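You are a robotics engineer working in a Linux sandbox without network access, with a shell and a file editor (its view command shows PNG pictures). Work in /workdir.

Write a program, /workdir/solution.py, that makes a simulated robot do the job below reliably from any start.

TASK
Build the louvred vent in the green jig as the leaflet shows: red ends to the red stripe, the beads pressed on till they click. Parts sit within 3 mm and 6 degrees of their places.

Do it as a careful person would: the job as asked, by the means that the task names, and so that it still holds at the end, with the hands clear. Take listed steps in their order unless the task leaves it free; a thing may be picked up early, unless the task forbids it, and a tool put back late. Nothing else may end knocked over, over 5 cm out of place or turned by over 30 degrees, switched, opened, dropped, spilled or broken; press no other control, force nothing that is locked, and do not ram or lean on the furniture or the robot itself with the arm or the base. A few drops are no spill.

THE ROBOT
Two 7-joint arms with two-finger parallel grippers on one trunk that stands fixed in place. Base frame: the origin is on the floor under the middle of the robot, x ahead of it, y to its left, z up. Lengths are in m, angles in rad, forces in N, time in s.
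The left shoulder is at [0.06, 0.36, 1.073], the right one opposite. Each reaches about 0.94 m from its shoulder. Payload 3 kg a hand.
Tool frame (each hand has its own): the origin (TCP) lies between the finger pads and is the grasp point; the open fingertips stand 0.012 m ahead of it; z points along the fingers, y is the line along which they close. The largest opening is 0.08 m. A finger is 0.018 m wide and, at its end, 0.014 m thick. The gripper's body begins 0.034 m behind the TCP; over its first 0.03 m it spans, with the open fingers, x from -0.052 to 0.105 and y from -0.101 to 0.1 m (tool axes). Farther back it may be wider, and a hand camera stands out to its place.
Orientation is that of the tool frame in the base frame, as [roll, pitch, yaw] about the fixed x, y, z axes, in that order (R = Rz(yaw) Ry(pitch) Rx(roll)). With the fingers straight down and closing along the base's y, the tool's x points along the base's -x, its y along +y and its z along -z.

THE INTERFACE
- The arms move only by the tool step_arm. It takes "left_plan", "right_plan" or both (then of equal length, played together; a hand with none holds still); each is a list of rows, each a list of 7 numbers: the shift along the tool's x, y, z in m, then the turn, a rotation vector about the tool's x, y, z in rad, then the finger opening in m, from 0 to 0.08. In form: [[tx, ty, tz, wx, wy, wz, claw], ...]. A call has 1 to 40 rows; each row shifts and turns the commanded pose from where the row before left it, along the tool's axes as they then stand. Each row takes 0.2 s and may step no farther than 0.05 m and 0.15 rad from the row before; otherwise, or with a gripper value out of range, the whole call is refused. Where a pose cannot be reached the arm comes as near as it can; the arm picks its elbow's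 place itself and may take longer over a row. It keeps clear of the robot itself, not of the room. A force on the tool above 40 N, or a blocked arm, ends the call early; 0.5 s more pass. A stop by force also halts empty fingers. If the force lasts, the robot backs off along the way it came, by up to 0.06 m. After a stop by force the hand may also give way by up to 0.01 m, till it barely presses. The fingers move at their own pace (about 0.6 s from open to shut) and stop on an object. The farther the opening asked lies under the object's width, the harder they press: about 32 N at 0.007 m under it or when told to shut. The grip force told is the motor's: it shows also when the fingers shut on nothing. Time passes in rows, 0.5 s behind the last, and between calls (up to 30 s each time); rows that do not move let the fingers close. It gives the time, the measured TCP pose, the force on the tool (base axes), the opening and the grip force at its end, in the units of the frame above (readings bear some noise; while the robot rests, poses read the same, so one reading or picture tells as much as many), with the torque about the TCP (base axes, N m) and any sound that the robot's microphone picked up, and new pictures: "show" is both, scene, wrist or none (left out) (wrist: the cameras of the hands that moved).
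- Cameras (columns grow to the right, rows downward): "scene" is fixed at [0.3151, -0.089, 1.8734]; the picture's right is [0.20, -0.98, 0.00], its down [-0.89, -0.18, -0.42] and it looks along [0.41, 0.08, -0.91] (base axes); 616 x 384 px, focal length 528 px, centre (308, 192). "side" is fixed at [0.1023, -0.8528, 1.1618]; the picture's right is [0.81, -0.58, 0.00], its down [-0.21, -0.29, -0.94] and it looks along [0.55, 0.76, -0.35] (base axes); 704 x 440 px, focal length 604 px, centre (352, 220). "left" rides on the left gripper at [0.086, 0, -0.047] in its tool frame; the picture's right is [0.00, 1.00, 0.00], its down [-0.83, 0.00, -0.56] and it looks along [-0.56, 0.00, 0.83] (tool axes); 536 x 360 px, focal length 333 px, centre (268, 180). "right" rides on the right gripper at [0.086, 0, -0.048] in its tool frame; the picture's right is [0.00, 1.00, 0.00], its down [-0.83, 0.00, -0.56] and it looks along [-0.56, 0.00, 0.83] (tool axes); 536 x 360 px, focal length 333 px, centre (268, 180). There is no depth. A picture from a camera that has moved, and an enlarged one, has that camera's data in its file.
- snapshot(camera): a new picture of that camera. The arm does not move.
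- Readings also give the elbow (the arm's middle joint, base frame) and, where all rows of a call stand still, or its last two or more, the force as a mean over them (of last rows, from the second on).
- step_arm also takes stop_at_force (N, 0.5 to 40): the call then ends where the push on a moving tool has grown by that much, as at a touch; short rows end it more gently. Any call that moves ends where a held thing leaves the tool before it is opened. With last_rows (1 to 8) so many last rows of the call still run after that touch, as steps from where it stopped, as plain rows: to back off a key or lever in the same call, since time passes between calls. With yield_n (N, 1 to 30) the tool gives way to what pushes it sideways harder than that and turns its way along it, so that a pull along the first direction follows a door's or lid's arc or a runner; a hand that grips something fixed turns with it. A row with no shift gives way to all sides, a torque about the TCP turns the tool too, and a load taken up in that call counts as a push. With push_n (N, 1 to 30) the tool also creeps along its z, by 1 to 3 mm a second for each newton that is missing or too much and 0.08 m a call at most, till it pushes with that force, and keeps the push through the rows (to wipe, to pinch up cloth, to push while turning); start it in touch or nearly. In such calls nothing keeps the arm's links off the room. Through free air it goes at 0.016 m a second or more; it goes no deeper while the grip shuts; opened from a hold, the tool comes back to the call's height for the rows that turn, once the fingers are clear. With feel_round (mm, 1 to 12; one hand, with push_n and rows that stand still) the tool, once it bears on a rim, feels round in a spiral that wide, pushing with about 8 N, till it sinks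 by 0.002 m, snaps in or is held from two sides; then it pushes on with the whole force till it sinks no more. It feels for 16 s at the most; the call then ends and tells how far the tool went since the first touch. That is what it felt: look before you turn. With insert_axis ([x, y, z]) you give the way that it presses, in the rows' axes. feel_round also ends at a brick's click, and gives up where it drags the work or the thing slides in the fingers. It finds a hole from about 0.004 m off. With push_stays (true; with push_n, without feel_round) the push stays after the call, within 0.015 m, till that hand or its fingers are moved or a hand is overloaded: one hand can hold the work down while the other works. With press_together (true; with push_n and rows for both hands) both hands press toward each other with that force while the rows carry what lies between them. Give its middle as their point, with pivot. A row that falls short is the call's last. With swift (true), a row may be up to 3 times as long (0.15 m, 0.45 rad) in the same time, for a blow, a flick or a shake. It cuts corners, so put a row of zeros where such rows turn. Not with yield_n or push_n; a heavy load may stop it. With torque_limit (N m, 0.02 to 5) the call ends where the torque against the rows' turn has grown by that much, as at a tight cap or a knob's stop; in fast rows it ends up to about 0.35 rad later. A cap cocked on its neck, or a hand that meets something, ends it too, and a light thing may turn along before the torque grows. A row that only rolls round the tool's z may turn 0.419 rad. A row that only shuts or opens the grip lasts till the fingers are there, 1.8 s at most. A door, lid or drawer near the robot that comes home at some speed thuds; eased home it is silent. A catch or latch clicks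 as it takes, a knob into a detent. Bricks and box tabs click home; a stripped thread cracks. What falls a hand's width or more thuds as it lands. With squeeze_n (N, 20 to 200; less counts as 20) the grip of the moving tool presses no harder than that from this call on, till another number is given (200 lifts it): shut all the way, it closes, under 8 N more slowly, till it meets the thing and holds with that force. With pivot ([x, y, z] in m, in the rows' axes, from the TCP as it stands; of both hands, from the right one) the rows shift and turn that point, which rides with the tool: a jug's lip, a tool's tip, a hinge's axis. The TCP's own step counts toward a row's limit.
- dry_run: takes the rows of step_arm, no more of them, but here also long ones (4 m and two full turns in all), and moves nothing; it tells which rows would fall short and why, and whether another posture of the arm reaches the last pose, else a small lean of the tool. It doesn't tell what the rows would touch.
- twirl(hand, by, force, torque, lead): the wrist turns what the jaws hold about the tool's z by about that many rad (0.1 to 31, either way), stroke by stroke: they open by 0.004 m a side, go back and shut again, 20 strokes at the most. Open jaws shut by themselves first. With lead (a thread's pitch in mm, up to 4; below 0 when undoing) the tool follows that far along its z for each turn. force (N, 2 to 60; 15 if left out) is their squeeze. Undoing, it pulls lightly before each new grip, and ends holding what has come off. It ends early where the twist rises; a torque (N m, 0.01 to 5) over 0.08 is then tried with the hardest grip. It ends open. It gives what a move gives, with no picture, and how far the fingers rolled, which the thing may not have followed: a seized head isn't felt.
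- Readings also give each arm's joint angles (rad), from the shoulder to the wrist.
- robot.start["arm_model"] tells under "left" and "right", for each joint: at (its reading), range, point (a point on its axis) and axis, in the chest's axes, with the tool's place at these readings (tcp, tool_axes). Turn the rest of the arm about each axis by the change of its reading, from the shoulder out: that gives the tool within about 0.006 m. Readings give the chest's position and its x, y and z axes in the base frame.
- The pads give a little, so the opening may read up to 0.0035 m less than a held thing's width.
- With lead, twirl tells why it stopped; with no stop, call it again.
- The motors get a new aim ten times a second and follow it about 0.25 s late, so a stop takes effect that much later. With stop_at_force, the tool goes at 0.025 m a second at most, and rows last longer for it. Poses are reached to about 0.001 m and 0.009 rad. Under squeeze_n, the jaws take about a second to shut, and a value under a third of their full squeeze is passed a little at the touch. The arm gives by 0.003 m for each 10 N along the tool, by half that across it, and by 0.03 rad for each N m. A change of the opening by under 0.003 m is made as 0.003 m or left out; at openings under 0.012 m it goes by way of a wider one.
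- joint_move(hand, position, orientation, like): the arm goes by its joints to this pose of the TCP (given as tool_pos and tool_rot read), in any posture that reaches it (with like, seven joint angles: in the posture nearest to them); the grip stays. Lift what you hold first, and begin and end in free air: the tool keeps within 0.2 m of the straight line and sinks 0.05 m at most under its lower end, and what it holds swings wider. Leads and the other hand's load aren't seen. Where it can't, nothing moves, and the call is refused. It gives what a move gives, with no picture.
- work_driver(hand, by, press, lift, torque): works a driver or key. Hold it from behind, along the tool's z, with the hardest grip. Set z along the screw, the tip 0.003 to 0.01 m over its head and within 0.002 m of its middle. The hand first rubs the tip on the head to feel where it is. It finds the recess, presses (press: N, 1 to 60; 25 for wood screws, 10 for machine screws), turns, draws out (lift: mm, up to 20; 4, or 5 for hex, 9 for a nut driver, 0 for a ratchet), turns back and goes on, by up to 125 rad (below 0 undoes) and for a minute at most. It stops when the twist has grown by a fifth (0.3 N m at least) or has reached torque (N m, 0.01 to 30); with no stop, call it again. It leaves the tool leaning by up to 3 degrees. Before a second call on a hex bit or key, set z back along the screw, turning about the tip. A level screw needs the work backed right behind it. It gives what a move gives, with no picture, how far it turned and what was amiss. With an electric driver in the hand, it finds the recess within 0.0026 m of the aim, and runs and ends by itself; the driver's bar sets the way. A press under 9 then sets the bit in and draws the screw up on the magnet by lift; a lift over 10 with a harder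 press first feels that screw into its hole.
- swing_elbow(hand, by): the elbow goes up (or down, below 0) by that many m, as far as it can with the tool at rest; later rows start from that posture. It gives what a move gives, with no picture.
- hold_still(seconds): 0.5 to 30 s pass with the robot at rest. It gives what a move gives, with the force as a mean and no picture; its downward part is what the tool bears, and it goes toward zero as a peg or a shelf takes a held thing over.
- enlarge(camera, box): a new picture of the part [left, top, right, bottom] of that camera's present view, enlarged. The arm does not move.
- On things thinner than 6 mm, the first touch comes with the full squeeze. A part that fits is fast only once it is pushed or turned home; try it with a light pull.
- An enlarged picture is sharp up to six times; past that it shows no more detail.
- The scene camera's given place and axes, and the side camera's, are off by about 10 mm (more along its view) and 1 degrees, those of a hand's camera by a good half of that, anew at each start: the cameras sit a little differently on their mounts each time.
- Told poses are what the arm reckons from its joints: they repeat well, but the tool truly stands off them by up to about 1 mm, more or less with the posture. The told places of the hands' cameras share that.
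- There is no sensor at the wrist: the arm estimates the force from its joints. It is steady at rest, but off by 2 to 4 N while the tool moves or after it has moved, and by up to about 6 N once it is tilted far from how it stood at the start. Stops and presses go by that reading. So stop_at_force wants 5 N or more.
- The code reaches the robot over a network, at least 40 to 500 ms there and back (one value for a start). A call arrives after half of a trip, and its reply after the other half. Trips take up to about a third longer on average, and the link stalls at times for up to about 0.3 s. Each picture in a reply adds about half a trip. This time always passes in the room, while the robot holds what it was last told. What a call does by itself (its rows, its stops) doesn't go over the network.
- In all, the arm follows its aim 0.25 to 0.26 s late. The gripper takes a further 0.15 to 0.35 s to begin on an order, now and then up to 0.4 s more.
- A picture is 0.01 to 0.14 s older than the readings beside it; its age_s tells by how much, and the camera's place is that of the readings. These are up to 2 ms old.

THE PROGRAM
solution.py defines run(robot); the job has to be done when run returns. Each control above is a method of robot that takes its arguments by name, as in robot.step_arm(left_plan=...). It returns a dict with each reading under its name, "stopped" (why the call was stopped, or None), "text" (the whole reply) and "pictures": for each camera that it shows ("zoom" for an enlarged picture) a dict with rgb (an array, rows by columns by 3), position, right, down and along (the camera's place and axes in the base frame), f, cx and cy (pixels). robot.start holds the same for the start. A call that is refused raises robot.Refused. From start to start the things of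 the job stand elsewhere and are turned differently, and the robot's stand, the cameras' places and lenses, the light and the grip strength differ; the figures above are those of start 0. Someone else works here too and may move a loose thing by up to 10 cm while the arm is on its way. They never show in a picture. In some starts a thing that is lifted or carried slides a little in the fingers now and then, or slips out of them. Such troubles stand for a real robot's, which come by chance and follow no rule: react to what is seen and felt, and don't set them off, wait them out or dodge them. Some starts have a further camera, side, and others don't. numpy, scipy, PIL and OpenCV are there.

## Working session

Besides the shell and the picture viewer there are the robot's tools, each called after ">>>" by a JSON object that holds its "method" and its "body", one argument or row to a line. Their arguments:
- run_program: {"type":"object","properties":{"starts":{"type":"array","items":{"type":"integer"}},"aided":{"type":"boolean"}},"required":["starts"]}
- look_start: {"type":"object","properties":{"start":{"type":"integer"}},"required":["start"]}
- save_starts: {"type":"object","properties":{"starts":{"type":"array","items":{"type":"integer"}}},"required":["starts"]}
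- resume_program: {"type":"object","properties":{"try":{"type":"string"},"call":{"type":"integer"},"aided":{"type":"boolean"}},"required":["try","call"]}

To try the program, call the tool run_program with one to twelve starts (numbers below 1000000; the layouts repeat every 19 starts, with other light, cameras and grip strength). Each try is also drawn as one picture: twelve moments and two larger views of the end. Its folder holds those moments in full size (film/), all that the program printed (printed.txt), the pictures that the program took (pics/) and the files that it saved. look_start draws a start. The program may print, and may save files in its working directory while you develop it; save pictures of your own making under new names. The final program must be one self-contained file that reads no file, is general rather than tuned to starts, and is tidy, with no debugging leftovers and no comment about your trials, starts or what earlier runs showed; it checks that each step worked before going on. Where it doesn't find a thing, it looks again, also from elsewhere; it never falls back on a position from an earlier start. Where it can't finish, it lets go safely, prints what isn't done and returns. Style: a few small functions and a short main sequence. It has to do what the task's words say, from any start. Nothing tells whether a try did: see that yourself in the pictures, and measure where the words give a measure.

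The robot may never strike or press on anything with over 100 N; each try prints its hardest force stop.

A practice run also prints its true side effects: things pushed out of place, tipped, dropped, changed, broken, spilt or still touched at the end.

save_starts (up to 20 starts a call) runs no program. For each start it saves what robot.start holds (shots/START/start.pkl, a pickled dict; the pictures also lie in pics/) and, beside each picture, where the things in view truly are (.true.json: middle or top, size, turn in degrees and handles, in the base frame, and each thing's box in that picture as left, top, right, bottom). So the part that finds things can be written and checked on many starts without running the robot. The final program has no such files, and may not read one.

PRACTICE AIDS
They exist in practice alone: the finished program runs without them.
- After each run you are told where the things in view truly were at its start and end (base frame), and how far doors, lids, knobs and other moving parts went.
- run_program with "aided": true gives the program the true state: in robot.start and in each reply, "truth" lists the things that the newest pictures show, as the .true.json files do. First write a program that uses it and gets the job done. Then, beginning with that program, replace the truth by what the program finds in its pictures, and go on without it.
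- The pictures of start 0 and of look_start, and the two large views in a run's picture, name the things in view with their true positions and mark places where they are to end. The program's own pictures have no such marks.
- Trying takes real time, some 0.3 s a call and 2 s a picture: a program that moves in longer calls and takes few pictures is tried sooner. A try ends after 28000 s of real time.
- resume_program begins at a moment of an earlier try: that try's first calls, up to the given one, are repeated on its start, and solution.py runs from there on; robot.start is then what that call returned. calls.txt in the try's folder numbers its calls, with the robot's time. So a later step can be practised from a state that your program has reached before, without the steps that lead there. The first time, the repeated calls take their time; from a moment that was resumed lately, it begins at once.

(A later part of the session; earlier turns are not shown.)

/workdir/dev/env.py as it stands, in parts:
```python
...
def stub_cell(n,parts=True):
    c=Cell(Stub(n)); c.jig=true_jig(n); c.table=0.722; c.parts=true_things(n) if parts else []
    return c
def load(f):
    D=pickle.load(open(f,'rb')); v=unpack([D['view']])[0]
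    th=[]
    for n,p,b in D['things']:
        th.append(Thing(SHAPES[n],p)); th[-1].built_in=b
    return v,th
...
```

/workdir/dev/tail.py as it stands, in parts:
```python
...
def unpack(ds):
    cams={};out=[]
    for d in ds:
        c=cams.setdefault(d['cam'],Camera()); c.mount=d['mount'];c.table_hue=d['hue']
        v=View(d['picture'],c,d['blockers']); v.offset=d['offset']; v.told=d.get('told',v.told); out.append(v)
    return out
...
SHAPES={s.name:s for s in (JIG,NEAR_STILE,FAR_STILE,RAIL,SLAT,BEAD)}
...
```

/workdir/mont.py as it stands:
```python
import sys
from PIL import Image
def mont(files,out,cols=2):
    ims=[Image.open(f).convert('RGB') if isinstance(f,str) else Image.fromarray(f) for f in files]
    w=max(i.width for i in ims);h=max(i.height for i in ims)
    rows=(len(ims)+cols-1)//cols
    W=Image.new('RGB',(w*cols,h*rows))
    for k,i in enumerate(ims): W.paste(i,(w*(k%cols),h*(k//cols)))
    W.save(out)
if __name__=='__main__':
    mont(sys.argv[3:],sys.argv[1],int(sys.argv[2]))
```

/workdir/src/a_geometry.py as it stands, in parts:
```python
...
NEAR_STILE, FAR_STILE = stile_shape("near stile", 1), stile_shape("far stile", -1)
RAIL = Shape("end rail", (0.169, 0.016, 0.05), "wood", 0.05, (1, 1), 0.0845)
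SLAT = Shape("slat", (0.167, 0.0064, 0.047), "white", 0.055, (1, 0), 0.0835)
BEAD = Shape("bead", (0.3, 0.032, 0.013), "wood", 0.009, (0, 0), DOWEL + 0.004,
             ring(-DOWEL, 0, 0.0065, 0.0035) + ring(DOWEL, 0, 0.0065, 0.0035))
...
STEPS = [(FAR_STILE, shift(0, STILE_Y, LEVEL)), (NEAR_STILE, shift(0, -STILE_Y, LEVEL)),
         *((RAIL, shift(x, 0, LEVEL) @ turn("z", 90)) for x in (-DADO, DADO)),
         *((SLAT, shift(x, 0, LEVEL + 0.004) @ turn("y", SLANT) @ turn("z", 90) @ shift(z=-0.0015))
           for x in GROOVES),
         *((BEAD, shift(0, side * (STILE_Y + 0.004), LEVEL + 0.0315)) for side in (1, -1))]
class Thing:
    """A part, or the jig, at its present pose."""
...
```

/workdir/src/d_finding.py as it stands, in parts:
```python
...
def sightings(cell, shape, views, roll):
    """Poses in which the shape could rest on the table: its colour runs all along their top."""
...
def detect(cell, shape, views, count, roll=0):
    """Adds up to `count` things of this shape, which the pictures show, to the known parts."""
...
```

```bash
cd /workdir; cat src/e_planning.py src/f_building.py
```

```text
# ---------------------------------------------------------------- choosing grips
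# A grip is the tool's pose in the part's frame. Each choice has a price; the cheapest chain of grips is taken.

ROOM = 0.0015           # kept between a hand and whatever it should not touch
RELEASE = 0.008         # how much wider than a part the fingers open to let it go
HAND_OVER = 3.0         # the price of passing a part to the other hand
SKEWS = sorted(itertools.product(range(-40, 41, 10), range(-30, 31, 15)), key=lambda pair: np.hypot(*pair))


def width(shape, grip):
    return 2 * np.abs(grip[:3, 1]) @ shape.half


@functools.lru_cache
def grips_on(shape, face=0):
    """Grips over one of the long faces, and their prices: best is square, deep, central, with a landmark in view."""
    grips, prices, height = [], [], shape.half[2 - face % 2]
    steps = int(min(0.9 * shape.half[0], 0.1) / 0.0125)
    depths = {min(depth, 2 * height - 0.002) for depth in (0.02, 0.015, 0.01)}
    for along, roll, yaw, depth in itertools.product(np.arange(-steps, steps + 1), range(-40, 41, 10), (0, 180), depths):
        lead = np.abs(turn("y", roll)[2, :3]) @ (0.009, 0, 0.012)
        place = turn("x", 90 * face) @ shift(0.0125 * along, 0, height - depth + lead)
        grips.append(place @ turn("y", roll) @ turn("z", yaw) @ DOWN)
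        lens = turn("x", -90 * face) @ grips[-1] @ LENS
        side = np.sign(grips[-1][0, 0])
        x, _, z = apply(inv(lens), np.outer((-1, 1), height * UP) + (side * shape.landmark, 0, 0)).T
        blind = max(x / z) > 0.46 or side * lens[0, 3] < shape.landmark + 0.008
        cramped = max(0, height + 0.035 - lens[2, 3])
        prices.append((along / 4) ** 2 + (roll / 35) ** 2 + 60 * (max(depths) - depth) + 9 * blind + 80 * cramped)
    clear = gaps(np.array(grips), hand_shape(WIDE)[-len(BODY):], shape.boxes) > 2 * ROOM
    return np.array(grips)[clear], np.array(prices)[clear]


def obstacles(cell, but=None):
    return boxes_of(cell.things(but)) + [(shift(z=cell.table - 0.5), np.array([2, 2, 0.5]))]


def taking(cell, hand, part, poses, narrowest):
    """The price of coming down round a part to each of the poses, and the opening for it."""
    prices, openings, boxes = hand.strain(poses), np.zeros(len(poses)), obstacles(cell, part)
    for margin in (0.028, 0.02, 0.012, 0.008):
        index = np.flatnonzero((prices < np.inf) & (openings == 0))
        boxes_there = hand_shape(min(narrowest + margin, WIDE))
        for up, others in ((0, boxes), (0.02, boxes), (0, part.boxes()), (0.01, part.boxes())):
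            index = index[gaps(shift(z=up) @ poses[index], boxes_there, others) > ROOM]
        openings[index] = min(narrowest + margin, WIDE)
        prices[index] += 0.008 / margin
    return np.where(openings > 0, prices, np.inf), openings


def seatings(shape):
    """The ways a part may lie as it goes in, each with how far short of its place the hand may let go of it.

    A slat can be started a little steeper than its grooves, which lifts the hand over the end rail.
    """
    if shape is not SLAT:
        return [(flip, [0]) for flip in shape.flips]
    steeper = shift(z=-0.016) @ turn("x", -5) @ shift(z=0.016)
    return [(tilt @ flip, np.arange(least, 0.039, 0.002))
            for tilt, least in ((shift(), 0), (steeper, 0.028)) for flip in shape.flips]


def placing(cell, hand, part, grips, goal):
    """For each grip: the price of bringing the part to the goal, its seating, and how far short the hand stops."""
    boxes, fingers, ways = obstacles(cell, part), hand_shape(2 * part.shape.half[1] + RELEASE), []
    for seating, backs in seatings(part.shape):
        short, blocked = np.zeros(len(grips)), np.flatnonzero(grips[:, 2, 2] < -0.65)
        for back in backs:
            short[blocked], poses = back, goal @ shift(z=back) @ seating @ grips[blocked]
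            able = hand.strain(poses) < np.inf
            able[able] = gaps(poses[able], fingers, boxes) > ROOM
            blocked = blocked[~able]
        prices = hand.strain(goal @ nudge(np.outer(short, np.eye(6)[2])) @ seating @ grips) + 150 * short
        prices[blocked] = prices[grips[:, 2, 2] >= -0.65] = np.inf
        ways.append((prices, np.tile(seating, (len(grips), 1, 1)), short))
    best = np.argmin([prices for prices, _, _ in ways], axis=0), np.arange(len(grips))
    return [np.array(column)[best] for column in zip(*ways)]


def side_by_side(grips, others):
    """Which grips leave room for which of the other hand's, with both cameras pointing outward."""
    def inmost(poses):
        return (np.sign(poses[:, 0, :1]) * apply(poses, corners(hand_shape(WIDE)))[..., 0]).min(axis=1)

    return (np.outer(grips[:, 0, 0], others[:, 0, 0]) < 0) & (np.add.outer(inmost(grips), inmost(others)) > 0.008)


def route(cell, part, goal, hand, grips, prices):
    """The cheapest way to the goal from one of this hand's grips: its price, and the grips of the hands in turn."""
    chains, best = [[grip] for grip in grips], (np.inf, [])
    while chains and len(chains[0]) <= 3 and prices.min() < best[0]:
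        totals = prices + placing(cell, hand, part, grips, goal)[0]
        if totals.min() < best[0]:
            best = totals.min(), chains[totals.argmin()]
        hand, (taken, extra) = cell.other(hand), grips_on(part.shape)
        table = np.where(side_by_side(grips, taken), prices[:, None], np.inf)
        able = table.min(axis=0) < np.inf
        grips, prices = taken[able], (table.min(axis=0) + extra + HAND_OVER)[able]
        chains = [chains[index] + [grip] for index, grip in zip(table.argmin(axis=0)[able], grips)]
    return best


Pick = collections.namedtuple("Pick", "skew price hand part grip pose opening")


def plan_pick(cell, part, goal):
    """How to take a part, with the tool's pose in the part's frame. One that is hard to reach is taken askew."""
    face = max(range(4), key=lambda face: (part.pose @ turn("x", 90 * face))[2, 2])
    (grips, prices), options = grips_on(part.shape, face), []
    for lean, twist in SKEWS:
        skew = np.hypot(lean, twist)
        if options and skew > options[0].skew + 5:
            break
        poses = grips.copy()
        poses[:, :3, :3] = (turn("x", lean) @ turn("z", twist) @ grips)[:, :3, :3]
        for hand in cell.hands:
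            extra, openings = taking(cell, hand, part, part.pose @ poses, width(part.shape, grips[0]) + 0.0004 * skew)
            price, chain = route(cell, part, goal, hand, grips[extra < np.inf], (prices + extra)[extra < np.inf])
            if chain:
                index = norm(grips - chain[0], axis=(1, 2)).argmin()
                options.append(Pick(skew, price, hand, part, grips[index], poses[index], openings[index]))
    return min(options, key=lambda option: option.price, default=None)


def plan_push(cell, part, spot):
    """The hand and tool pose whose shut fingertips best push on a spot, against the spot's z."""
    poses = np.array([shift(*spot[:3, 3]) @ turn("z", yaw) @ turn("y", lean) @ DOWN @ shift(z=-0.012)
                      for yaw, lean in itertools.product(range(0, 360, 15), range(-40, 41, 10))])
    clear = gaps(poses, hand_shape(0), obstacles(cell, part)) > -ROOM
    prices = [np.where(clear, hand.strain(poses) + 12 * (1 + poses[:, :3, 2] @ spot[:3, 2]), np.inf)
              for hand in cell.hands]
    if np.min(prices) == np.inf:
        raise Trouble(f"no hand can push on the {part.shape.name}")
    side, index = np.unravel_index(np.argmin(prices), np.shape(prices))
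    return cell.hands[side], poses[index]


# ---------------------------------------------------------------- building

def goal_of(cell, shape, place):
    """Where a part belongs, given how the stiles have come to lie."""
    stiles = {part.shape: part.pose for part in cell.built()}
    if shape is BEAD:
        side = np.sign(place[1, 3])
        stile = stiles[FAR_STILE if side > 0 else NEAR_STILE]
        return shift(*stile[:3, 3]) @ turn("z", heading(stile)) @ shift(0, -side * STILE_Y, -LEVEL) @ place
    if shape in (RAIL, SLAT):
        ends = np.array([apply(stiles[stile], place[None, :3, 3] * (1, 0, 0))[0] for stile in (NEAR_STILE, FAR_STILE)])
        across = unit((ends[1] - ends[0]) * (1, 1, 0))
        return frame(np.cross(across, UP), across, UP, ends.mean(axis=0)) @ shift(-place[0, 3], 0, -LEVEL) @ place
    return cell.jig.pose @ shift(y=0.0005 * np.sign(place[1, 3])) @ place


def close_on(hand, part, grip):
    hand.set_fingers(0)
    if not hand.holds(part, grip):
        raise Trouble(f"the {hand.name} hand missed the {part.shape.name}")
    hand.load, hand.grip, hand.error = part, grip, shift()


def pick_up(cell, shape, goal):
    """Takes a loose part of this shape. Returns the hand that has it."""
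    loose = sorted((part for part in cell.parts if part.shape is shape and not part.built_in),
                   key=lambda part: -part.pose[1, 3])
    picks = [pick for pick in (plan_pick(cell, part, goal) for part in loose[:2]) if pick]
    if not picks:
        raise Trouble(f"no {shape.name} is in sight and in reach")
    pick = min(picks, key=lambda pick: pick.skew)
    hand, part, expected = pick.hand, pick.part, pick.part.pose
    dlog('pick', hand.name, shape.name, gs(pick.grip), 'skew %.0f open %.0f' % (pick.skew, pick.opening * 1000)) #DEV
    cell.other(hand).park()
    hand.travel(shift(z=0.07) @ part.pose @ pick.pose, opening=pick.opening)
    view = hand.look()
    score = locate(part, [view], slack(part, UP, 0.002, 1, (0.0004, 0.1)), cell.things(part))
    dlog('  seen %.2f' % score, f6(between(expected, part.pose))); dpic('pick', view, [part], cell) #DEV
    if score < 0.5 or norm(between(expected, part.pose)[:3]) > 0.012:
        raise Trouble(f"the {shape.name} is no longer where it was")
    pose = part.pose @ pick.pose
    hand.move(shift(z=0.035) @ pose)
    if hand.feel(pose, force=TOUCH + 2) > 0.004:
        raise Trouble(f"something is in the way of the {shape.name}")
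    close_on(hand, part, pick.grip)
    hand.move(shift(z=0.07) @ hand.aim, pace=0.015)
    return hand


def sight(cell, hand, wobble):
    """A picture from a loaded hand. What is built tells how far the hand is from its told pose; the grip takes that up."""
    part, view = hand.load, hand.look()
    told = view.told
    view.told = before = told @ hand.error
    settle_view(view, [cell.jig, *cell.built()], [part], wobble)
    hand.error, part.pose = inv(told) @ view.told, view.told @ inv(before) @ part.pose
    hand.grip = inv(part.pose) @ hand.pose
    return view


def measure(cell, hand):
    """Finds out how the held part sits in the fingers. Returns which of its pieces the picture shows."""
    part, view = hand.load, sight(cell, hand, UNSURE)
    carried = part.pose #DEV
    spread = slack(part, hand.pose[:3, 1], 0.001, 0.5, (0.0005, 0.2)) * (2, 1, 1, 1, 1, 1)
    score = locate(part, [view], spread, cell.things(part), slack(part, hand.pose[:3, 1], 0.005, 4.5) / spread)
    dlog('  measure %.2f' % score, 'err', f6(between(shift(), hand.error)), 'in hand', f6(between(carried, part.pose))); dpic('measure', view, cell.things(), cell) #DEV
    if score < 0.4:
        raise Trouble(f"the {part.shape.name} is not to be made out in the {hand.name} hand")
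    hand.grip = inv(part.pose) @ hand.pose
    return matches(part, view, cell.things(part), 0.5) > 0.5


def has_slid(cell, hand, shown):
    """Whether the held part's edges have left the places in the picture that showed them before."""
    view = sight(cell, hand, STEADY)
    now = matches(hand.load, view, cell.things(hand.load), within=2.2)
    telling = shown & np.isfinite(now)
    across = telling & hand.load.shape.kinds["across"]
    dlog('  sight', 'err', f6(between(shift(), hand.error)), 'kept %.0f/%d, %.0f/%d' % (now[telling].sum(), telling.sum(), now[across].sum(), across.sum())); dpic('sight', view, cell.things(), cell) #DEV
    return now[telling].sum() < 0.6 * telling.sum() or now[across].sum() < 0.45 * across.sum()


def let_go(hand):
    """Opens the fingers a little and backs away along the part's upright."""
    part, hand.load = hand.load, None
    hand.set_fingers(width(part.shape, hand.grip) + RELEASE)
    way = part.pose[:3, :3] @ np.eye(3)[1 + np.abs(hand.grip[1:3, 2]).argmax()]
    hand.move(shift(*-0.04 * way * np.sign(way @ hand.pose[:3, 2])) @ hand.aim, pace=0.01)


def hand_over(cell, giver, grip):
    """Passes the part to the other hand, which takes it with this grip."""
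    taker, part = cell.other(giver), giver.load
    grips = {giver: giver.grip, taker: grip}
    up = -unit(giver.grip[:3, 2] + grip[:3, 2])
    ahead = unit(np.cross(grips[cell.left][:3, 0] - grips[cell.right][:3, 0], up))
    middle = frame(ahead, np.cross(up, ahead), up, (giver.grip[:3, 3] + grip[:3, 3]) / 2)
    meeting = shift(0.62, 0, cell.table + 0.17) @ inv(middle)
    giver.travel(meeting @ giver.grip)
    measure(cell, giver)
    taker.travel(part.pose @ shift(0.06 * np.sign(grip[0, 0]), 0, 0.05) @ grip, opening=width(part.shape, grip) + 0.03)
    taker.move(part.pose @ shift(z=0.03) @ grip)
    if taker.feel(part.pose @ grip) > 0.003:
        raise Trouble("the hands do not meet")
    close_on(taker, part, grip)
    giver.load = None
    giver.set_fingers(width(part.shape, giver.grip) + 0.02)
    giver.move(giver.aim @ shift(z=-0.04), giver.aim @ shift(0.06, 0, -0.08), pace=0.015)
    giver.park()
    return taker


def pass_on(cell, hand, goal):
    """Hands the part over till it is held in a way that suits the goal. Returns the hand that has it."""
    for _ in range(3):
        _, chain = route(cell, hand.load, goal, hand, hand.grip[None], np.zeros(1))
        if not chain:
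            break
        if len(chain) == 1:
            return hand
        dlog('hand over', gs(hand.grip), gs(chain[1])) #DEV
        hand = hand_over(cell, hand, chain[1])
    raise Trouble(f"the {hand.load.shape.name} cannot be placed as it is held")


def corner_first(shape, towards):
    """Poses that lead a part into a snug place: its lowest corner goes in, runs against the walls, the rest follows.

    `towards` tells which corner, by its signs along the part's x and y.
    """
    signs = np.sign(towards[:2]) * shape.snug
    corner = shift(*signs * shape.half[:2], -shape.half[2])
    pitch, roll = np.degrees(0.002 / shape.half[:2]) * signs * (1, -1)
    steps = ((-1, -2, 4, 1, 1), (-1, -2, -2, 1, 1), (1.3, -2, -2, 1, 1), (1.3, -2, -2, 0, 1), (1, 1.2, -2, 0, 1),
             (1, 1.2, -2, 0, 0), (0, 0, -4, 0, 0), (0, 0, -10.5, 0, 0))
    return [shift(*0.001 * signs * (x, y), shape.entry + 0.001 * z)
            @ corner @ turn("y", pitch * a) @ turn("x", roll * b) @ inv(corner) for x, y, z, a, b in steps]


def proud(part, goal):
    """How far the higher end of a part stands above its place."""
    return apply(inv(goal) @ part.pose, np.outer((-1, 1), part.shape.half * (1, 0, 0)))[:, 2].max()


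def insert(cell, hand, goal):
    """Lines the held part up and slides it in as far as the hand may go. Backs out and fails if an end catches."""
    part, shape = hand.load, hand.load.shape
    _, seating, short = (column[0] for column in placing(cell, hand, part, hand.grip[None], goal))

    def tool(pose):
        return goal @ pose @ seating @ hand.grip

    aside = (-0.055, 0, 0) if shape is BEAD else -0.025 * tool(shift())[:3, 0] @ goal[:3, 0] * goal[:3, 0]
    hand.travel(shift(*aside) @ tool(shift(z=shape.entry + 0.05)))
    edges = measure(cell, hand)
    hand.move(tool(shift(z=shape.entry + 0.035)), tool(shift(z=shape.entry + 0.012)))
    if has_slid(cell, hand, edges):
        return False
    way, up = [tool(pose) for pose in corner_first(shape, apply(inv(goal), hand.shoulder[None])[0])], goal[:3, 2]
    hand.move(way[0])
    dlog('  lined up', f6(between(way[0] @ inv(hand.grip), part.pose))) #DEV
    hand.feel(*way[1:], force=10)
    dlog('  started', f6(between(goal @ seating, part.pose)), hand.reading('contact_force')) #DEV
    if has_slid(cell, hand, edges) or proud(part, goal) > shape.entry - (0.002 if shape is BEAD else 0.004):
        hand.move(shift(*0.025 * up) @ way[-1], pace=0.008)
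        return False
    if shape.entry > 0.01:
        hand.feel(shift(*(short - shape.entry + 0.009) * up) @ way[-1], force=10)
    dlog('  in', f6(between(goal @ seating, part.pose)), 'short %.1f' % (short * 1000), hand.reading('contact_force')) #DEV
    let_go(hand)
    return True


def push(cell, part, goal, force, along=0.0):
    """Pushes on the part's top with shut fingertips. Returns the hand that did."""
    hand, pose = plan_push(cell, part, goal @ shift(along, 0, part.shape.half[2]))
    up, height = goal[:3, 2], max(proud(part, goal), 0)
    cell.other(hand).park()
    hand.travel(shift(*(height + 0.018) * up) @ pose, opening=0)
    hand.feel(shift(*-0.0008 * force * up) @ pose, force=force, pace=0.002)
    dlog('  pushed', hand.name, 'from %.1f' % (height * 1000), 'to %.1f' % ((hand.pose - pose)[:3, 3] @ up * 1000), hand.reading('contact_force')) #DEV
    if part.shape is SLAT:
        part.pose = goal @ shift(z=max(0, (hand.pose - pose)[:3, 3] @ up))
    hand.move(shift(*(height + 0.02) * up) @ pose, pace=0.02)
    return hand


def inspect(cell, hand, part, goal):
    """Looks at a part in the jig from two sides. Tells whether it is in its place."""
    views, known, spread = [], [cell.jig, *cell.built()], np.r_[[0.002] * 3, [0.02] * 3]
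    for yaw in (-20, -70):
        hand.travel(hand.drawn_in(viewing(goal[:3, 3], 0.3, yaw * hand.side, 12), 0.7), opening=WIDE)
        views.append(hand.look())
        settle_view(views[-1], known, [part], UNSURE)
    score = locate(part, views, spread, cell.things(part), 3)
    stiles = {stile: slack(stile, UP, 0.0006, 0.15, (0.0002, 0.1)) for stile in cell.built()[:2]}
    fit(views, {**stiles, part: spread}, known, reaches=(3, 2, 2))
    error = min((between(goal @ flip, part.pose) for flip in part.shape.flips), key=norm)
    dlog('  inspect %.2f' % score, f6(error)); dpic('inspect', views[1], cell.things(), cell) #DEV
    if score < 0.6:
        raise Trouble(f"the {part.shape.name} is not where it was put")
    return norm(error[:2]) < 0.003 and proud(part, goal) < 0.0025 and norm(error[3:]) < np.radians(5)


def seat(cell, hand, part, goal):
    """Sees to it that a part which has been started in its place is right down in it."""
    for again in range(3):
        if again or proud(part, goal) > 0.008:
            hand = push(cell, part, goal, 8 + 4 * again)
        if inspect(cell, hand, part, goal):
            return
        if norm(apply(inv(goal), part.pose[None, :3, 3])[0, :2]) > 0.003:
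            break
    raise Trouble(f"the {part.shape.name} is not in its place")


def click_on(cell, bead, goal, clicks):
    """Presses a bead down, harder each time, till one more click has been heard."""
    for force, along in ((22, 0), (33, 0), (33, -DOWEL / 2), (33, DOWEL / 2)):
        if cell.clicks == clicks:
            push(cell, bead, goal, force, along)
    if cell.clicks == clicks:
        raise Trouble("the bead does not click")


def fetch_and_fit(cell, shape, place):
    goal, clicks = goal_of(cell, shape, place), cell.clicks
    hand = pick_up(cell, shape, goal)
    part = hand.load
    for _ in range(5):
        hand = pass_on(cell, hand, goal)
        if insert(cell, hand, goal):
            break
    else:
        raise Trouble(f"the {shape.name} does not go in")
    seat(cell, hand, part, goal)
    if shape is BEAD:
        click_on(cell, part, goal, clicks)
    if shape is SLAT:
        part.pose = goal
    part.built_in = True
    cell.parts = [each for each in cell.parts if each is not part] + [part]


def clear_hands(cell):
    for hand in cell.hands:
        if hand.load:
            raise SystemError('holding')
        hand.aim = hand.pose
        hand.set_fingers(max(hand.opening, hand.reading("finger_gap") + RELEASE) if hand.opening < WIDE - RELEASE else WIDE)
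        hand.park()


def build_in(cell, shape, place):
    """One step of the leaflet. After a mishap the table is looked over again and the step is begun anew."""
    for again in range(1, 4):
        try:
            return fetch_and_fit(cell, shape, place)
        except Trouble as trouble:
            print(f"Looking again: {trouble}.")
            clear_hands(cell)
            take_stock(cell, again)
            dlog('parts', len(cell.parts)) #DEV
    raise Trouble(f"the {shape.name} could not be built in")
```

```bash
cd /workdir; cat dev/tail.py dev/m_main.py dev/env.py show.sh; ls runs/020_start0 runs/020_start4 | head -80; cat runs/020_start2/printed.txt
```

```text
# ======== dev
import pickle, time, sys
DEBUG=False
np.set_printoptions(precision=4,suppress=True,linewidth=200)
_vi=View.__init__
def _vinit(self,picture,camera,blockers):
    _vi(self,picture,camera,blockers); self.rgb=picture['rgb']; self.picture=picture
View.__init__=_vinit
def overlay(view,things,others=(),scale=2):
    im=cv2.resize(view.rgb,None,fx=scale,fy=scale,interpolation=cv2.INTER_CUBIC)
    boxes=[b for t in {*things,*others} for b in t.boxes()]+view.blockers
    for t in things:
        idx,n,f,w=seen_edges(view,t,boxes,3)
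        px=view.project(apply(t.pose,t.shape.pieces[idx].reshape(-1,3)).reshape(-1,2,3))
        for p,ff,ww in zip(px,f,w):
            a=p[0]*0.75+p[1]*0.25;b=p[0]*0.25+p[1]*0.75
            c=(0,255,255) if abs(ff)<1.0 and ww>0.2 else (255,0,255) if ww>0.2 else (60,60,255)
            cv2.line(im,tuple((((a+.5)*scale-.5)*16).astype(int).tolist()),tuple((((b+.5)*scale-.5)*16).astype(int).tolist()),c,1,cv2.LINE_AA,4)
    return im
def pack(v): return dict(picture=v.picture,mount=v.camera.mount,hue=v.camera.table_hue,blockers=v.blockers,offset=v.offset,told=v.told,cam=id(v.camera))
def unpack(ds):
    cams={};out=[]
    for d in ds:
        c=cams.setdefault(d['cam'],Camera()); c.mount=d['mount'];c.table_hue=d['hue']
        v=View(d['picture'],c,d['blockers']); v.offset=d['offset']; v.told=d.get('told',v.told); out.append(v)
    return out
def fmt(T):
    e=Rotation.from_matrix(T[:3,:3]).as_euler('xyz',degrees=True)
    return '[%.1f %.1f %.1f | %.2f %.2f %.2f]'%(*T[:3,3]*1000,*e)
def f6(v): return '[%.2f %.2f %.2f | %.2f %.2f %.2f]'%(*v[:3]*1000,*np.degrees(v[3:]))
def against_truth(parts,s):
    import glob,json
    seen={}
    for f in glob.glob(f'/workdir/shots/{s%19}/pics/*.true.json'):
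        for t in json.load(open(f))['things']: seen[(t['name'],tuple(t['centre']))]=t
    o=[]
    for p in parts:
        t=min(seen.values(),key=lambda t:norm(p.pose[:2,3]-t['centre'][:2]))
        d=1000*norm(p.pose[:2,3]-t['centre'][:2]); e=wrap(heading(p.pose)-t['yaw']-90*(p.shape in(RAIL,SLAT)))
        if 'stile' not in p.shape.name: e=wrap(2*e)/2
        if d>4 or abs(e)>1.5 or p.shape.name not in t['name']: o.append('BAD %s/%s d%.0f e%.0f'%(p.shape.name,t['name'],d,e))
    return len(parts),o
LOG={'n':0,'pic':0,'t':0}
def dlog(*a): print('[%d]'%LOG['n'],*a)
def gs(G): return '%d/%d/%s/%.0f'%(round(G[0,3]*1000),round(np.degrees(np.arcsin(-G[0,2]))),'+' if G[0,0]>0 else '-',G[2,3]*1000)
def dpic(name,view,things,cell):
    LOG['pic']+=1
    cv2.imwrite('d%03d_%s.jpg'%(LOG['pic'],name),overlay(view,things,cell.things(),2)[...,::-1])
    pickle.dump(dict(view=pack(view),things=[(t.shape.name,t.pose,t.built_in) for t in cell.things()]),open('d%03d_%s.pkl'%(LOG['pic'],name),'wb'))
def log_call(cell,control,args):
    LOG['n']+=1; r=cell.reply
    t=r['text']
    if r['stopped'] or 'out of reach' in t or 'heard' in t: dlog('   !',[l.replace("the force on the tool changed by as much as was asked; the commanded pose now lies on the row's line, as far along as the tool got",'touch')[:260] for l in t.split('\n') if not l.startswith(('left_','right_','chest','time_s','left joints allow','right joints allow'))])
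_cp=Cell.picture
def _picture(self,*a,**k):
    LOG['n']+=1
    return _cp(self,*a,**k)
Cell.picture=_picture
SHAPES={s.name:s for s in (JIG,NEAR_STILE,FAR_STILE,RAIL,SLAT,BEAD)}
def save_state(cell,k):
    pickle.dump(dict(k=k,n=LOG['n'],table=cell.table,jig=cell.jig.pose,parts=[(p.shape.name,p.pose,p.built_in) for p in cell.parts],
        hands=[(h.camera.mount,h.camera.table_hue,h.aim,h.opening) for h in cell.hands],start={k:v for k,v in cell.robot.start.items()}),open('state%02d.pkl'%k,'wb'))
    dlog('== step',k,'t=%.0f'%cell.reply['time_s'])
def load_state(robot,f):
    D=pickle.load(open(f,'rb')); now=robot.start
    class R:
        start=D['start']
        def __getattr__(s,n): return getattr(robot,n)
    cell=Cell(R()); cell.table=D['table']; cell.jig=Thing(JIG,D['jig']); LOG['n']=D['n']
    if 'left_tool_pos' in now: cell.reply=now
    for n,p,b in D['parts']:
        cell.parts.append(Thing(SHAPES[n],p)); cell.parts[-1].built_in=b
    for h,(m,hue,aim,o) in zip(cell.hands,D['hands']): h.camera.mount,h.camera.table_hue,h.aim,h.opening=m,hue,aim,o
    return cell,D['k']
def run(robot):
    import os,json,traceback
    cfg=json.load(open('/workdir/dev/cfg.json'))
    if cfg.get('state'): cell,k0=load_state(robot,'/workdir/runs/'+cfg['state'])
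    else:
        cell,k0=Cell(robot),0
        find_jig(cell)
        for hand in cell.hands: calibrate(cell,hand)
        take_stock(cell); dlog('parts',len(cell.parts),fmt(cell.jig.pose))
    try:
        for k in range(k0,cfg.get('until',12)):
            save_state(cell,k)
            build_in(cell,*STEPS[k])
        save_state(cell,k+1)
    except (Trouble,SystemError) as e:
        dlog('TROUBLE',e)
    dlog('END')
import glob,json,sys
sys.path.insert(0,'/workdir')
exec(''.join(open(f).read() for f in sorted(glob.glob('/workdir/src/*.py')))+open('/workdir/dev/tail.py').read())
from PIL import Image
from mont import mont
from dev.truth import *
def load_pic(f):
    d=json.load(open(f[:-4]+'.json')); d['rgb']=np.array(Image.open(f).convert('RGB')); return d
def own_fingers(p,g=0.08):
    T=frame(*(p[k] for k in ("right","down","along","position")))@inv(LENS@turn('z',90))
    return hand_boxes(T,g)[:6]
def true_things(s):
    """Things at their true start poses."""
    out=[]
    for t in truth(s):
        n=t['name']; yaw=t['yaw']
        sh={'near stile':NEAR_STILE,'far stile':FAR_STILE,'end rail':RAIL,'louvre slat':SLAT,'face bead':BEAD}.get(n)
        if sh is None: continue
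        z={RAIL:0.747,SLAT:0.7515,BEAD:0.7285}.get(sh,0.747)
        out.append(Thing(sh,shift(*t['centre'][:2],z)@turn('z',yaw+90*(sh in(RAIL,SLAT)))))
    return out
def true_jig(s): return Thing(JIG,shift(0.71,jig_y(s),0.731)@turn('z',-90))

class Stub:
    def __init__(s,n): s.start=pickle.load(open(f'/workdir/shots/{n%19}/start.pkl','rb'))
def stub_cell(n,parts=True):
    c=Cell(Stub(n)); c.jig=true_jig(n); c.table=0.722; c.parts=true_things(n) if parts else []
    return c
def load(f):
    D=pickle.load(open(f,'rb')); v=unpack([D['view']])[0]
    th=[]
    for n,p,b in D['things']:
        th.append(Thing(SHAPES[n],p)); th[-1].built_in=b
    return v,th
def tool_of(v): return v.told@inv(LENS@turn('z',90))
def nearest_part(v,th,down=0): return min((t for t in th[1:] if not t.built_in),key=lambda t:norm(t.pose[:3,3]-(tool_of(v)[:3,3]-down*UP)))
#!/bin/bash
# usage: show.sh run cols scale n1 n2 ...
r=$1; c=$2; sc=$3; shift 3; F=""
for n in "$@"; do F="$F $(ls /workdir/runs/$r/d$(printf %03d $n)_*.jpg)"; done
python3 /workdir/mont.py /workdir/t_a.png $c $F
python3 -c "
from PIL import Image
i=Image.open('/workdir/t_a.png'); i.resize((int(i.width*$sc),int(i.height*$sc)),Image.LANCZOS).save('/workdir/t_a.png')"
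runs/020_start0:
calls.txt
d001_pick.jpg
d001_pick.pkl
d002_measure.jpg
d002_measure.pkl
d003_measure.jpg
d003_measure.pkl
d004_sight.jpg
d004_sight.pkl
d005_sight.jpg
d005_sight.pkl
d006_inspect.jpg
d006_inspect.pkl
d007_pick.jpg
d007_pick.pkl
d008_measure.jpg
d008_measure.pkl
d009_sight.jpg
d009_sight.pkl
d010_sight.jpg
d010_sight.pkl
d011_inspect.jpg
d011_inspect.pkl
d012_pick.jpg
d012_pick.pkl
d013_measure.jpg
d013_measure.pkl
d014_sight.jpg
d014_sight.pkl
d015_sight.jpg
d015_sight.pkl
d016_inspect.jpg
d016_inspect.pkl
d017_pick.jpg
d017_pick.pkl
d018_measure.jpg
d018_measure.pkl
d019_sight.jpg
d019_sight.pkl
d020_sight.jpg
d020_sight.pkl
d021_inspect.jpg
d021_inspect.pkl
d022_pick.jpg
d022_pick.pkl
d023_measure.jpg
d023_measure.pkl
d024_sight.jpg
d024_sight.pkl
d025_sight.jpg
d025_sight.pkl
d026_inspect.jpg
d026_inspect.pkl
d027_pick.jpg
d027_pick.pkl
d028_measure.jpg
d028_measure.pkl
d029_sight.jpg
d029_sight.pkl
d030_sight.jpg
d030_sight.pkl
d031_inspect.jpg
d031_inspect.pkl
d032_pick.jpg
d032_pick.pkl
d033_measure.jpg
d033_measure.pkl
d034_sight.jpg
d034_sight.pkl
d035_sight.jpg
d035_sight.pkl
d036_inspect.jpg
d036_inspect.pkl
d037_survey.jpg
d037_survey.pkl
d038_survey.jpg
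d038_survey.pkl
d039_survey.jpg
d039_survey.pkl
[45] parts 12 [708.8 -150.5 730.6 | 0.00 0.00 -89.89]
[45] == step 0 t=95
[45] pick right far stile 0/0/+/17 skew 0 open 50
[47]   seen 0.89 [2.12 0.03 -0.23 | 0.00 -0.02 0.01]
[54]   measure 0.86 err [1.01 0.01 0.66 | -0.10 -0.04 -0.02] in hand [-0.28 -0.15 -0.63 | -0.00 0.34 0.07]
[57]   sight err [0.77 0.05 0.50 | -0.11 -0.05 -0.02] kept 18/18, 4/4
[58]   lined up [-0.50 0.00 -0.40 | -0.25 0.04 -0.10]
[59]   started [-0.51 -0.30 0.05 | -0.04 0.44 -0.05] [-1.4 -2.2  4.3]
[60]   sight err [0.92 0.03 0.53 | -0.11 -0.04 -0.02] kept 18/18, 4/4
[60]   in [-0.51 -0.45 0.01 | -0.05 0.44 -0.06] short 0.0 [-1.4 -2.2  4.3]
[66]   inspect 0.87 [-0.64 -0.69 0.04 | 0.05 0.01 -0.02]
[66] == step 1 t=148
[66] pick right near stile -12/0/+/17 skew 0 open 50
[68]   seen 0.94 [2.27 -0.32 -0.18 | -0.00 -0.01 0.11]
[75]   measure 0.86 err [1.27 -0.17 1.12 | -0.04 0.03 -0.09] in hand [-0.52 0.17 0.64 | -0.01 -0.03 -0.30]
[77]   sight err [0.96 -0.09 0.99 | -0.05 -0.01 -0.09] kept 18/18, 4/4
[78]   lined up [0.38 0.29 0.17 | -0.20 0.08 -0.07]
[79]    ! ['stopped in row 14 (right hand): touch']
[79]   started [0.61 -0.90 7.54 | -0.74 0.01 0.06] [-1.  -0.3  0.1]
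[80]   sight err [1.43 -0.01 0.89 | -0.05 0.02 -0.09] kept 18/18, 4/4
[84]   measure 0.86 err [1.39 0.24 0.39 | 0.00 -0.01 -0.01] in hand [0.31 -0.07 -0.51 | -0.00 0.23 0.26]
[86]   sight err [1.22 0.12 0.20 | -0.01 -0.00 -0.03] kept 18/18, 4/4
[87]   lined up [-0.34 -0.01 -0.11 | -0.00 0.09 -0.23]
[88]   started [-0.20 0.62 0.29 | -0.08 -0.02 -0.13] [-0.5  0.4  5.7]
[89]   sight err [1.39 0.15 0.16 | -0.01 0.01 -0.04] kept 19/19, 5/5
[89]   in [-0.21 0.41 0.36 | -0.09 -0.01 -0.11] short 0.0 [-0.5  0.4  5.7]
[95]   inspect 0.87 [-0.20 0.40 0.36 | -0.08 0.06 0.05]
[95] == step 2 t=200
[95] pick left end rail 25/0/+/17 skew 0 open 44
[98]   seen 0.96 [-0.86 -0.71 -0.85 | -0.01 0.01 0.29]
[104]   measure 0.88 err [-0.27 -1.16 -0.40 | -0.03 -0.08 -0.01] in hand [0.23 -0.37 -0.41 | 0.04 -0.37 -0.00]
[106]   sight err [-0.61 -0.70 -0.41 | 0.04 -0.01 0.02] kept 21/21, 4/4
[107]   lined up [0.29 0.43 0.57 | -0.10 0.01 -0.08]
[108]   started [0.64 -0.07 39.53 | -0.16 0.16 -0.08] [-0.6 -3.2 -1.6]
[109]   sight err [-0.77 -0.60 -0.28 | 0.18 0.09 0.03] kept 17/17, 2/2
[110]   in [-0.07 -0.26 -0.48 | -0.26 0.03 -0.15] short 0.0 [ 1.5 -3.4  1.9]
[116]   inspect 0.96 [-0.07 0.55 -1.23 | 1.34 -0.18 -0.23]
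[116] == step 3 t=244
[116] pick left end rail 62/10/+/28 skew 10 open 48
[118]   seen 0.96 [-1.06 0.09 -0.83 | 0.00 0.07 -0.30]
[122] hand over 62/10/+/28 -50/0/-/17
[124]   measure 0.67 err [-1.39 0.81 0.68 | 0.02 0.07 0.11] in hand [-1.01 0.20 -0.78 | 0.23 0.46 0.15]
[135]   measure 0.90 err [0.09 0.32 -0.51 | -0.03 -0.11 -0.01] in hand [0.83 -0.13 -0.62 | 0.23 -0.06 -0.01]
[137]   sight err [-0.08 0.18 0.69 | -0.20 -0.09 -0.14] kept 18/18, 4/4
[138]   lined up [0.07 -0.42 -0.22 | -0.24 0.02 -0.20]
[139]   started [0.01 0.20 39.27 | -0.24 -0.14 -0.18] [1.4 0.3 1.7]
[140]   sight err [0.06 0.78 0.53 | -0.03 -0.22 -0.12] kept 14/14, 2/2
[141]   in [0.83 -0.09 -0.66 | -0.23 0.03 -0.32] short 0.0 [0.5 0.7 1.8]
[147]   inspect 0.96 [0.83 -0.11 -1.41 | -0.86 -0.42 -0.34]
[147] == step 4 t=306
[147] pick left slat -62/-10/-/27 skew 0 open 26
[151]   seen 0.97 [1.80 -0.11 -0.17 | -0.06 0.05 0.18]
[156] hand over -62/-10/-/27 50/0/+/20
[158]   measure 0.84 err [-1.65 0.50 1.29 | 0.03 0.11 0.15] in hand [-1.51 0.02 -1.10 | -0.27 -0.36 0.26]
[168]   measure 0.88 err [0.38 0.36 -0.08 | 0.09 -0.03 0.01] in hand [-1.91 0.54 -0.80 | -0.12 0.23 0.10]
[170]   sight err [0.14 0.79 0.51 | 0.07 -0.03 0.03] kept 14/14, 2/2
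[171]   lined up [-0.37 0.12 0.42 | 0.20 -0.07 0.40]
[172]   started [-1.04 -0.09 45.46 | -0.03 0.07 0.43] [-0.3 -0.7  0.3]
[173]   sight err [0.35 0.93 0.12 | 0.09 -0.05 0.07] kept 11/11, 1/1
[174]   in [-0.45 -0.07 0.19 | -0.14 0.01 0.35] short 0.0 [ 1.2 -1.2  3.2]
[180]   inspect 0.92 [-0.45 -0.11 0.97 | -0.66 0.03 0.17]
[180] == step 5 t=376
[180] pick right slat -25/-10/-/27 skew 0 open 26
[183]   seen 0.95 [0.30 -0.72 -0.63 | -0.09 0.05 0.16]
[190]   measure 0.86 err [1.28 -0.25 -0.17 | -0.14 -0.23 -0.08] in hand [-0.63 -0.77 -0.08 | 0.38 -0.01 -0.06]
[192]   sight err [1.38 -0.09 0.28 | -0.02 -0.30 -0.05] kept 19/19, 2/2
[193]   lined up [0.52 -0.11 0.22 | -0.09 0.24 -0.19]
[194]   started [-0.42 -0.07 44.61 | 0.18 0.15 -0.05] [ 1.3  0.1 -0.6]
[195]   sight err [1.57 0.17 0.23 | -0.00 -0.34 -0.02] kept 17/17, 1/1
[196]    ! ['stopped in row 12 (right hand): touch']
[196]   in [-0.72 0.75 -0.23 | 0.18 0.17 -0.10] short 0.0 [ 1.2 -1.8  0.1]
[202]   inspect 0.93 [-0.72 -0.03 0.44 | 0.73 -0.24 -0.06]
[202] == step 6 t=417
[202] pick right slat -25/-10/-/27 skew 0 open 26
[205]   seen 0.95 [-0.32 -0.69 -0.26 | 0.00 0.04 0.05]
[211]   measure 0.86 err [1.65 -0.03 0.00 | -0.11 -0.27 -0.08] in hand [0.14 -0.66 -0.61 | -0.03 -0.39 0.14]
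[213]   sight err [1.65 0.15 0.08 | -0.02 -0.27 -0.03] kept 19/19, 2/2
[214]   lined up [0.11 -0.52 0.36 | 0.05 0.02 -0.07]
[215]   started [0.29 -4.13 45.04 | 0.02 0.32 -0.13] [ 1.5 -0.3  1.5]
[216]   sight err [1.66 0.35 -0.06 | 0.01 -0.34 -0.03] kept 15/16, 1/1
[217]   in [1.30 -3.03 29.17 | 0.01 0.12 -0.29] short 28.0 [ 2.9 -3.9  4.5]
[221]    ! ['stopped in row 26 (right hand): touch']
[221]   pushed right from 29.4 to 1.5 [ 0.9 -0.6  0.9]
[227]   inspect 0.89 [0.00 0.24 0.45 | 0.69 -0.62 -0.15]
[227] == step 7 t=471
[227] pick right slat -25/0/-/26 skew 0 open 26
[230]   seen 0.88 [-0.12 -0.50 -0.18 | 0.03 0.04 0.00]
[236]   measure 0.86 err [1.30 0.03 0.40 | -0.06 -0.21 -0.09] in hand [-0.64 -0.77 1.00 | 0.36 0.42 -0.06]
[238]   sight err [0.72 0.31 0.23 | 0.05 -0.14 -0.04] kept 17/17, 2/2
[239]   lined up [-0.23 0.69 0.30 | -0.09 0.13 0.07]
[240]   started [-0.61 -3.66 44.42 | -0.08 -0.24 -0.12] [ 0.6 -1.3  0.2]
[241]   sight err [0.85 0.54 -0.11 | 0.06 -0.17 -0.06] kept 15/15, 1/1
[242]   in [0.90 -3.53 35.85 | -0.00 -0.24 -0.25] short 32.0 [-1.5 -6.7  6.7]
[246]    ! ['stopped in row 31 (right hand): touch']
[246]   pushed right from 36.3 to 1.5 [ 0.8 -1.7  1.1]
[251]   inspect 0.92 [0.00 -0.03 0.46 | 0.67 -0.48 0.02]
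[251] == step 8 t=524
[251] pick right slat -25/0/-/26 skew 0 open 26
[254]   seen 0.93 [-0.48 -0.51 -0.28 | 0.03 0.05 0.12]
[260]   measure 0.90 err [1.02 0.54 -0.33 | 0.04 -0.18 -0.13] in hand [-0.07 -0.71 0.65 | 0.08 0.21 0.16]
[262]   sight err [1.31 0.32 0.00 | 0.00 -0.19 -0.08] kept 19/19, 2/2
[264]   lined up [0.32 -1.20 -0.64 | -0.28 0.10 -0.23]
[265]   started [0.51 -0.64 44.64 | -0.21 -0.16 0.03] [ 2.4 -1.9  0.5]
[266]   sight err [1.51 0.09 0.20 | 0.02 -0.22 -0.03] kept 16/16, 1/1
[267]   in [0.59 -0.18 15.17 | -0.21 -0.15 0.05] short 16.0 [2.3 0.6 2.6]
[271]    ! ['stopped in row 19 (right hand): touch']
[271]   pushed right from 15.4 to 1.1 [ 1.3 -2.5  1.3]
[276]   inspect 0.91 [0.00 -0.44 0.05 | 0.69 -0.44 0.12]
[276] == step 9 t=578
[276] pick right slat -25/0/-/26 skew 0 open 34
[279]   seen 0.95 [0.07 -0.45 -0.38 | 0.06 0.06 0.07]
[286]   measure 0.90 err [0.84 0.68 -0.47 | 0.06 -0.12 -0.15] in hand [-0.27 -0.70 0.68 | -0.13 0.08 0.23]
[288]   sight err [1.08 0.89 -0.60 | 0.08 -0.22 -0.09] kept 19/19, 2/2
[289]   lined up [-0.04 0.38 -0.92 | 0.01 -0.23 0.08]
[290]   started [0.29 -3.56 43.61 | 0.02 -0.47 0.37] [ 0.7 -2.1  0.6]
[291]   sight err [1.22 0.54 -0.53 | 0.03 -0.22 -0.09] kept 15/16, 1/1
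[292]    ! ['stopped in row 5 (right hand): touch']
[292]   in [0.50 -3.08 35.38 | 0.02 -0.44 0.09] short 30.0 [ 1.6 -2.9 -0.5]
[296]    ! ['stopped in row 30 (right hand): touch']
[296]   pushed right from 36.1 to 0.7 [ 1.1 -1.4  0. ]
[302]   inspect 0.97 [0.00 -0.73 -0.47 | 1.18 -0.16 -0.16]
[302] == step 10 t=632
[302] pick right bead 38/0/+/8 skew 0 open 60
[305]   seen 0.95 [0.11 0.49 -0.29 | 0.00 0.04 0.06]
[311]   measure 0.88 err [0.72 2.18 0.56 | 0.30 0.14 -0.13] in hand [-0.06 0.05 -0.51 | 0.00 0.05 0.13]
[313]   sight err [0.98 2.78 0.61 | 0.56 0.12 -0.21] kept 22/22, 4/4
[314]   lined up [0.27 0.56 -1.32 | -0.01 -0.40 0.18]
[315]   started [0.07 0.86 0.28 | -0.01 -0.40 0.18] [-0.6 -0.7  6.6]
[316]   sight err [0.83 3.05 0.52 | 0.78 0.09 -0.28] kept 22/22, 4/4
[316]   in [0.11 0.98 0.05 | 0.05 -0.62 0.22] short 0.0 [-0.6 -0.7  6.6]
[323]   inspect 0.85 [-0.34 0.26 0.58 | 1.34 -0.57 0.04]
[325]    ! ['heard: snap', 'stopped in row 16 (right hand): touch']
[325]   pushed right from 2.1 to 0.8 [-0.2  0.4  1.5]
[327] == step 11 t=684
[327] pick right bead 38/0/+/8 skew 0 open 60
[330]   seen 0.95 [0.26 0.25 -0.41 | 0.00 0.06 0.02]
[337]   measure 0.88 err [1.41 2.07 0.19 | 0.43 -0.01 0.10] in hand [-0.42 -0.00 -0.09 | 0.01 0.06 -0.06]
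[339]   sight err [1.63 2.06 -0.07 | 0.58 -0.04 0.09] kept 22/22, 4/4
[340]   lined up [0.05 0.59 -0.02 | 0.19 -0.29 -0.41]
[341]   started [-0.25 0.66 0.59 | -0.05 -0.29 -0.41] [-3.   1.5  6.8]
[342]   sight err [1.75 2.32 -0.28 | 0.69 -0.05 0.12] kept 22/22, 4/4
[342]   in [-0.24 0.58 0.66 | -0.06 -0.40 -0.43] short 0.0 [-3.   1.5  6.8]
[348]   inspect 0.85 [-0.29 0.54 0.48 | -0.89 -0.37 -0.27]
[352]    ! ['heard: snap', 'stopped in row 15 (left hand): touch']
[352]   pushed left from 1.5 to 0.4 [-0.4 -3.   2.8]
[353] == step 12 t=739
[353] END
```

```bash
cd /workdir; ls runs/020_start0 | grep -v '^d0'; tail -5 runs/020_start0/calls.txt | cut -c1-300; ls runs/020_start4 | grep -v '^d0'; ls runs/020_start4 | tail -30; tail -5 runs/020_start4/calls.txt | cut -c1-300; free -m; nproc
```

```text
calls.txt
film
film.png
pics
printed.txt
solution.py
state00.pkl
state01.pkl
state02.pkl
state03.pkl
state04.pkl
state05.pkl
state06.pkl
268 534.2 s step_arm
269 534.4 s snapshot
270 536.6 s step_arm
271 536.8 s snapshot
272 540.8 s step_arm
calls.txt
film
film.png
pics
printed.txt
solution.py
state00.pkl
state01.pkl
state02.pkl
state03.pkl
state04.pkl
d025_measure.jpg
d025_measure.pkl
d026_sight.jpg
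d026_sight.pkl
d027_sight.jpg
d027_sight.pkl
d028_inspect.jpg
d028_inspect.pkl
d029_survey.jpg
d029_survey.pkl
d030_survey.jpg
d030_survey.pkl
d031_survey.jpg
d031_survey.pkl
d032_survey.jpg
d032_survey.pkl
d033_survey.jpg
d033_survey.pkl
d034_survey.jpg
d034_survey.pkl
film
film.png
pics
printed.txt
solution.py
state00.pkl
state01.pkl
state02.pkl
state03.pkl
state04.pkl
179 327.1 s snapshot
180 328.9 s step_arm
181 328.9 s snapshot
182 332.3 s step_arm
183 333.3 s step_arm
               total        used        free      shared  buff/cache   available
Mem:            3984         339        3623          13         240        3644
Swap:              0           0           0
2
```

```bash
cd /workdir; cat > t.py <<'E'
from dev.env import *
import resource,time
vs=[];
Ds=[pickle.load(open(f'runs/020_start4/d{n:03d}_survey.pkl','rb')) for n in range(29,35)]
views=unpack([D['view'] for D in Ds])
c=stub_cell(4,False)
th=[]
for n,p,b in Ds[0]['things']:
    th.append(Thing(SHAPES[n],p)); th[-1].built_in=b
c.jig=th[0]; c.parts=th[1:]
print([(p.shape.name,p.built_in) for p in c.parts])
DEBUG=True
for roll, shape in itertools.product((0, 90), (NEAR_STILE, BEAD, RAIL, SLAT)):
    missing = sum((step.half == shape.half).all() for step, _ in STEPS)
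    missing -= sum((part.shape.half == shape.half).all() for part in c.parts)
    print(roll,shape.name,missing)
    if missing:
        t=time.time()
        print(len(sightings(c,shape,views,roll)))
        detect(c, shape, views, missing, roll)
        print(time.time()-t,resource.getrusage(0).ru_maxrss/1e3)
E
python3 t.py; ./show.sh 020_start4 3 0.5 29 30 31 32 33 34
```

```text
[('far stile', True), ('near stile', True), ('end rail', True), ('end rail', True), ('bead', False), ('bead', False), ('slat', False), ('slat', False), ('slat', False), ('slat', False), ('slat', False)]
0 near stile 0
0 bead 0
0 end rail 0
0 slat 1
227386
26.812217950820923 3621.064
90 near stile 0
90 bead 0
90 end rail 0
90 slat 0
```

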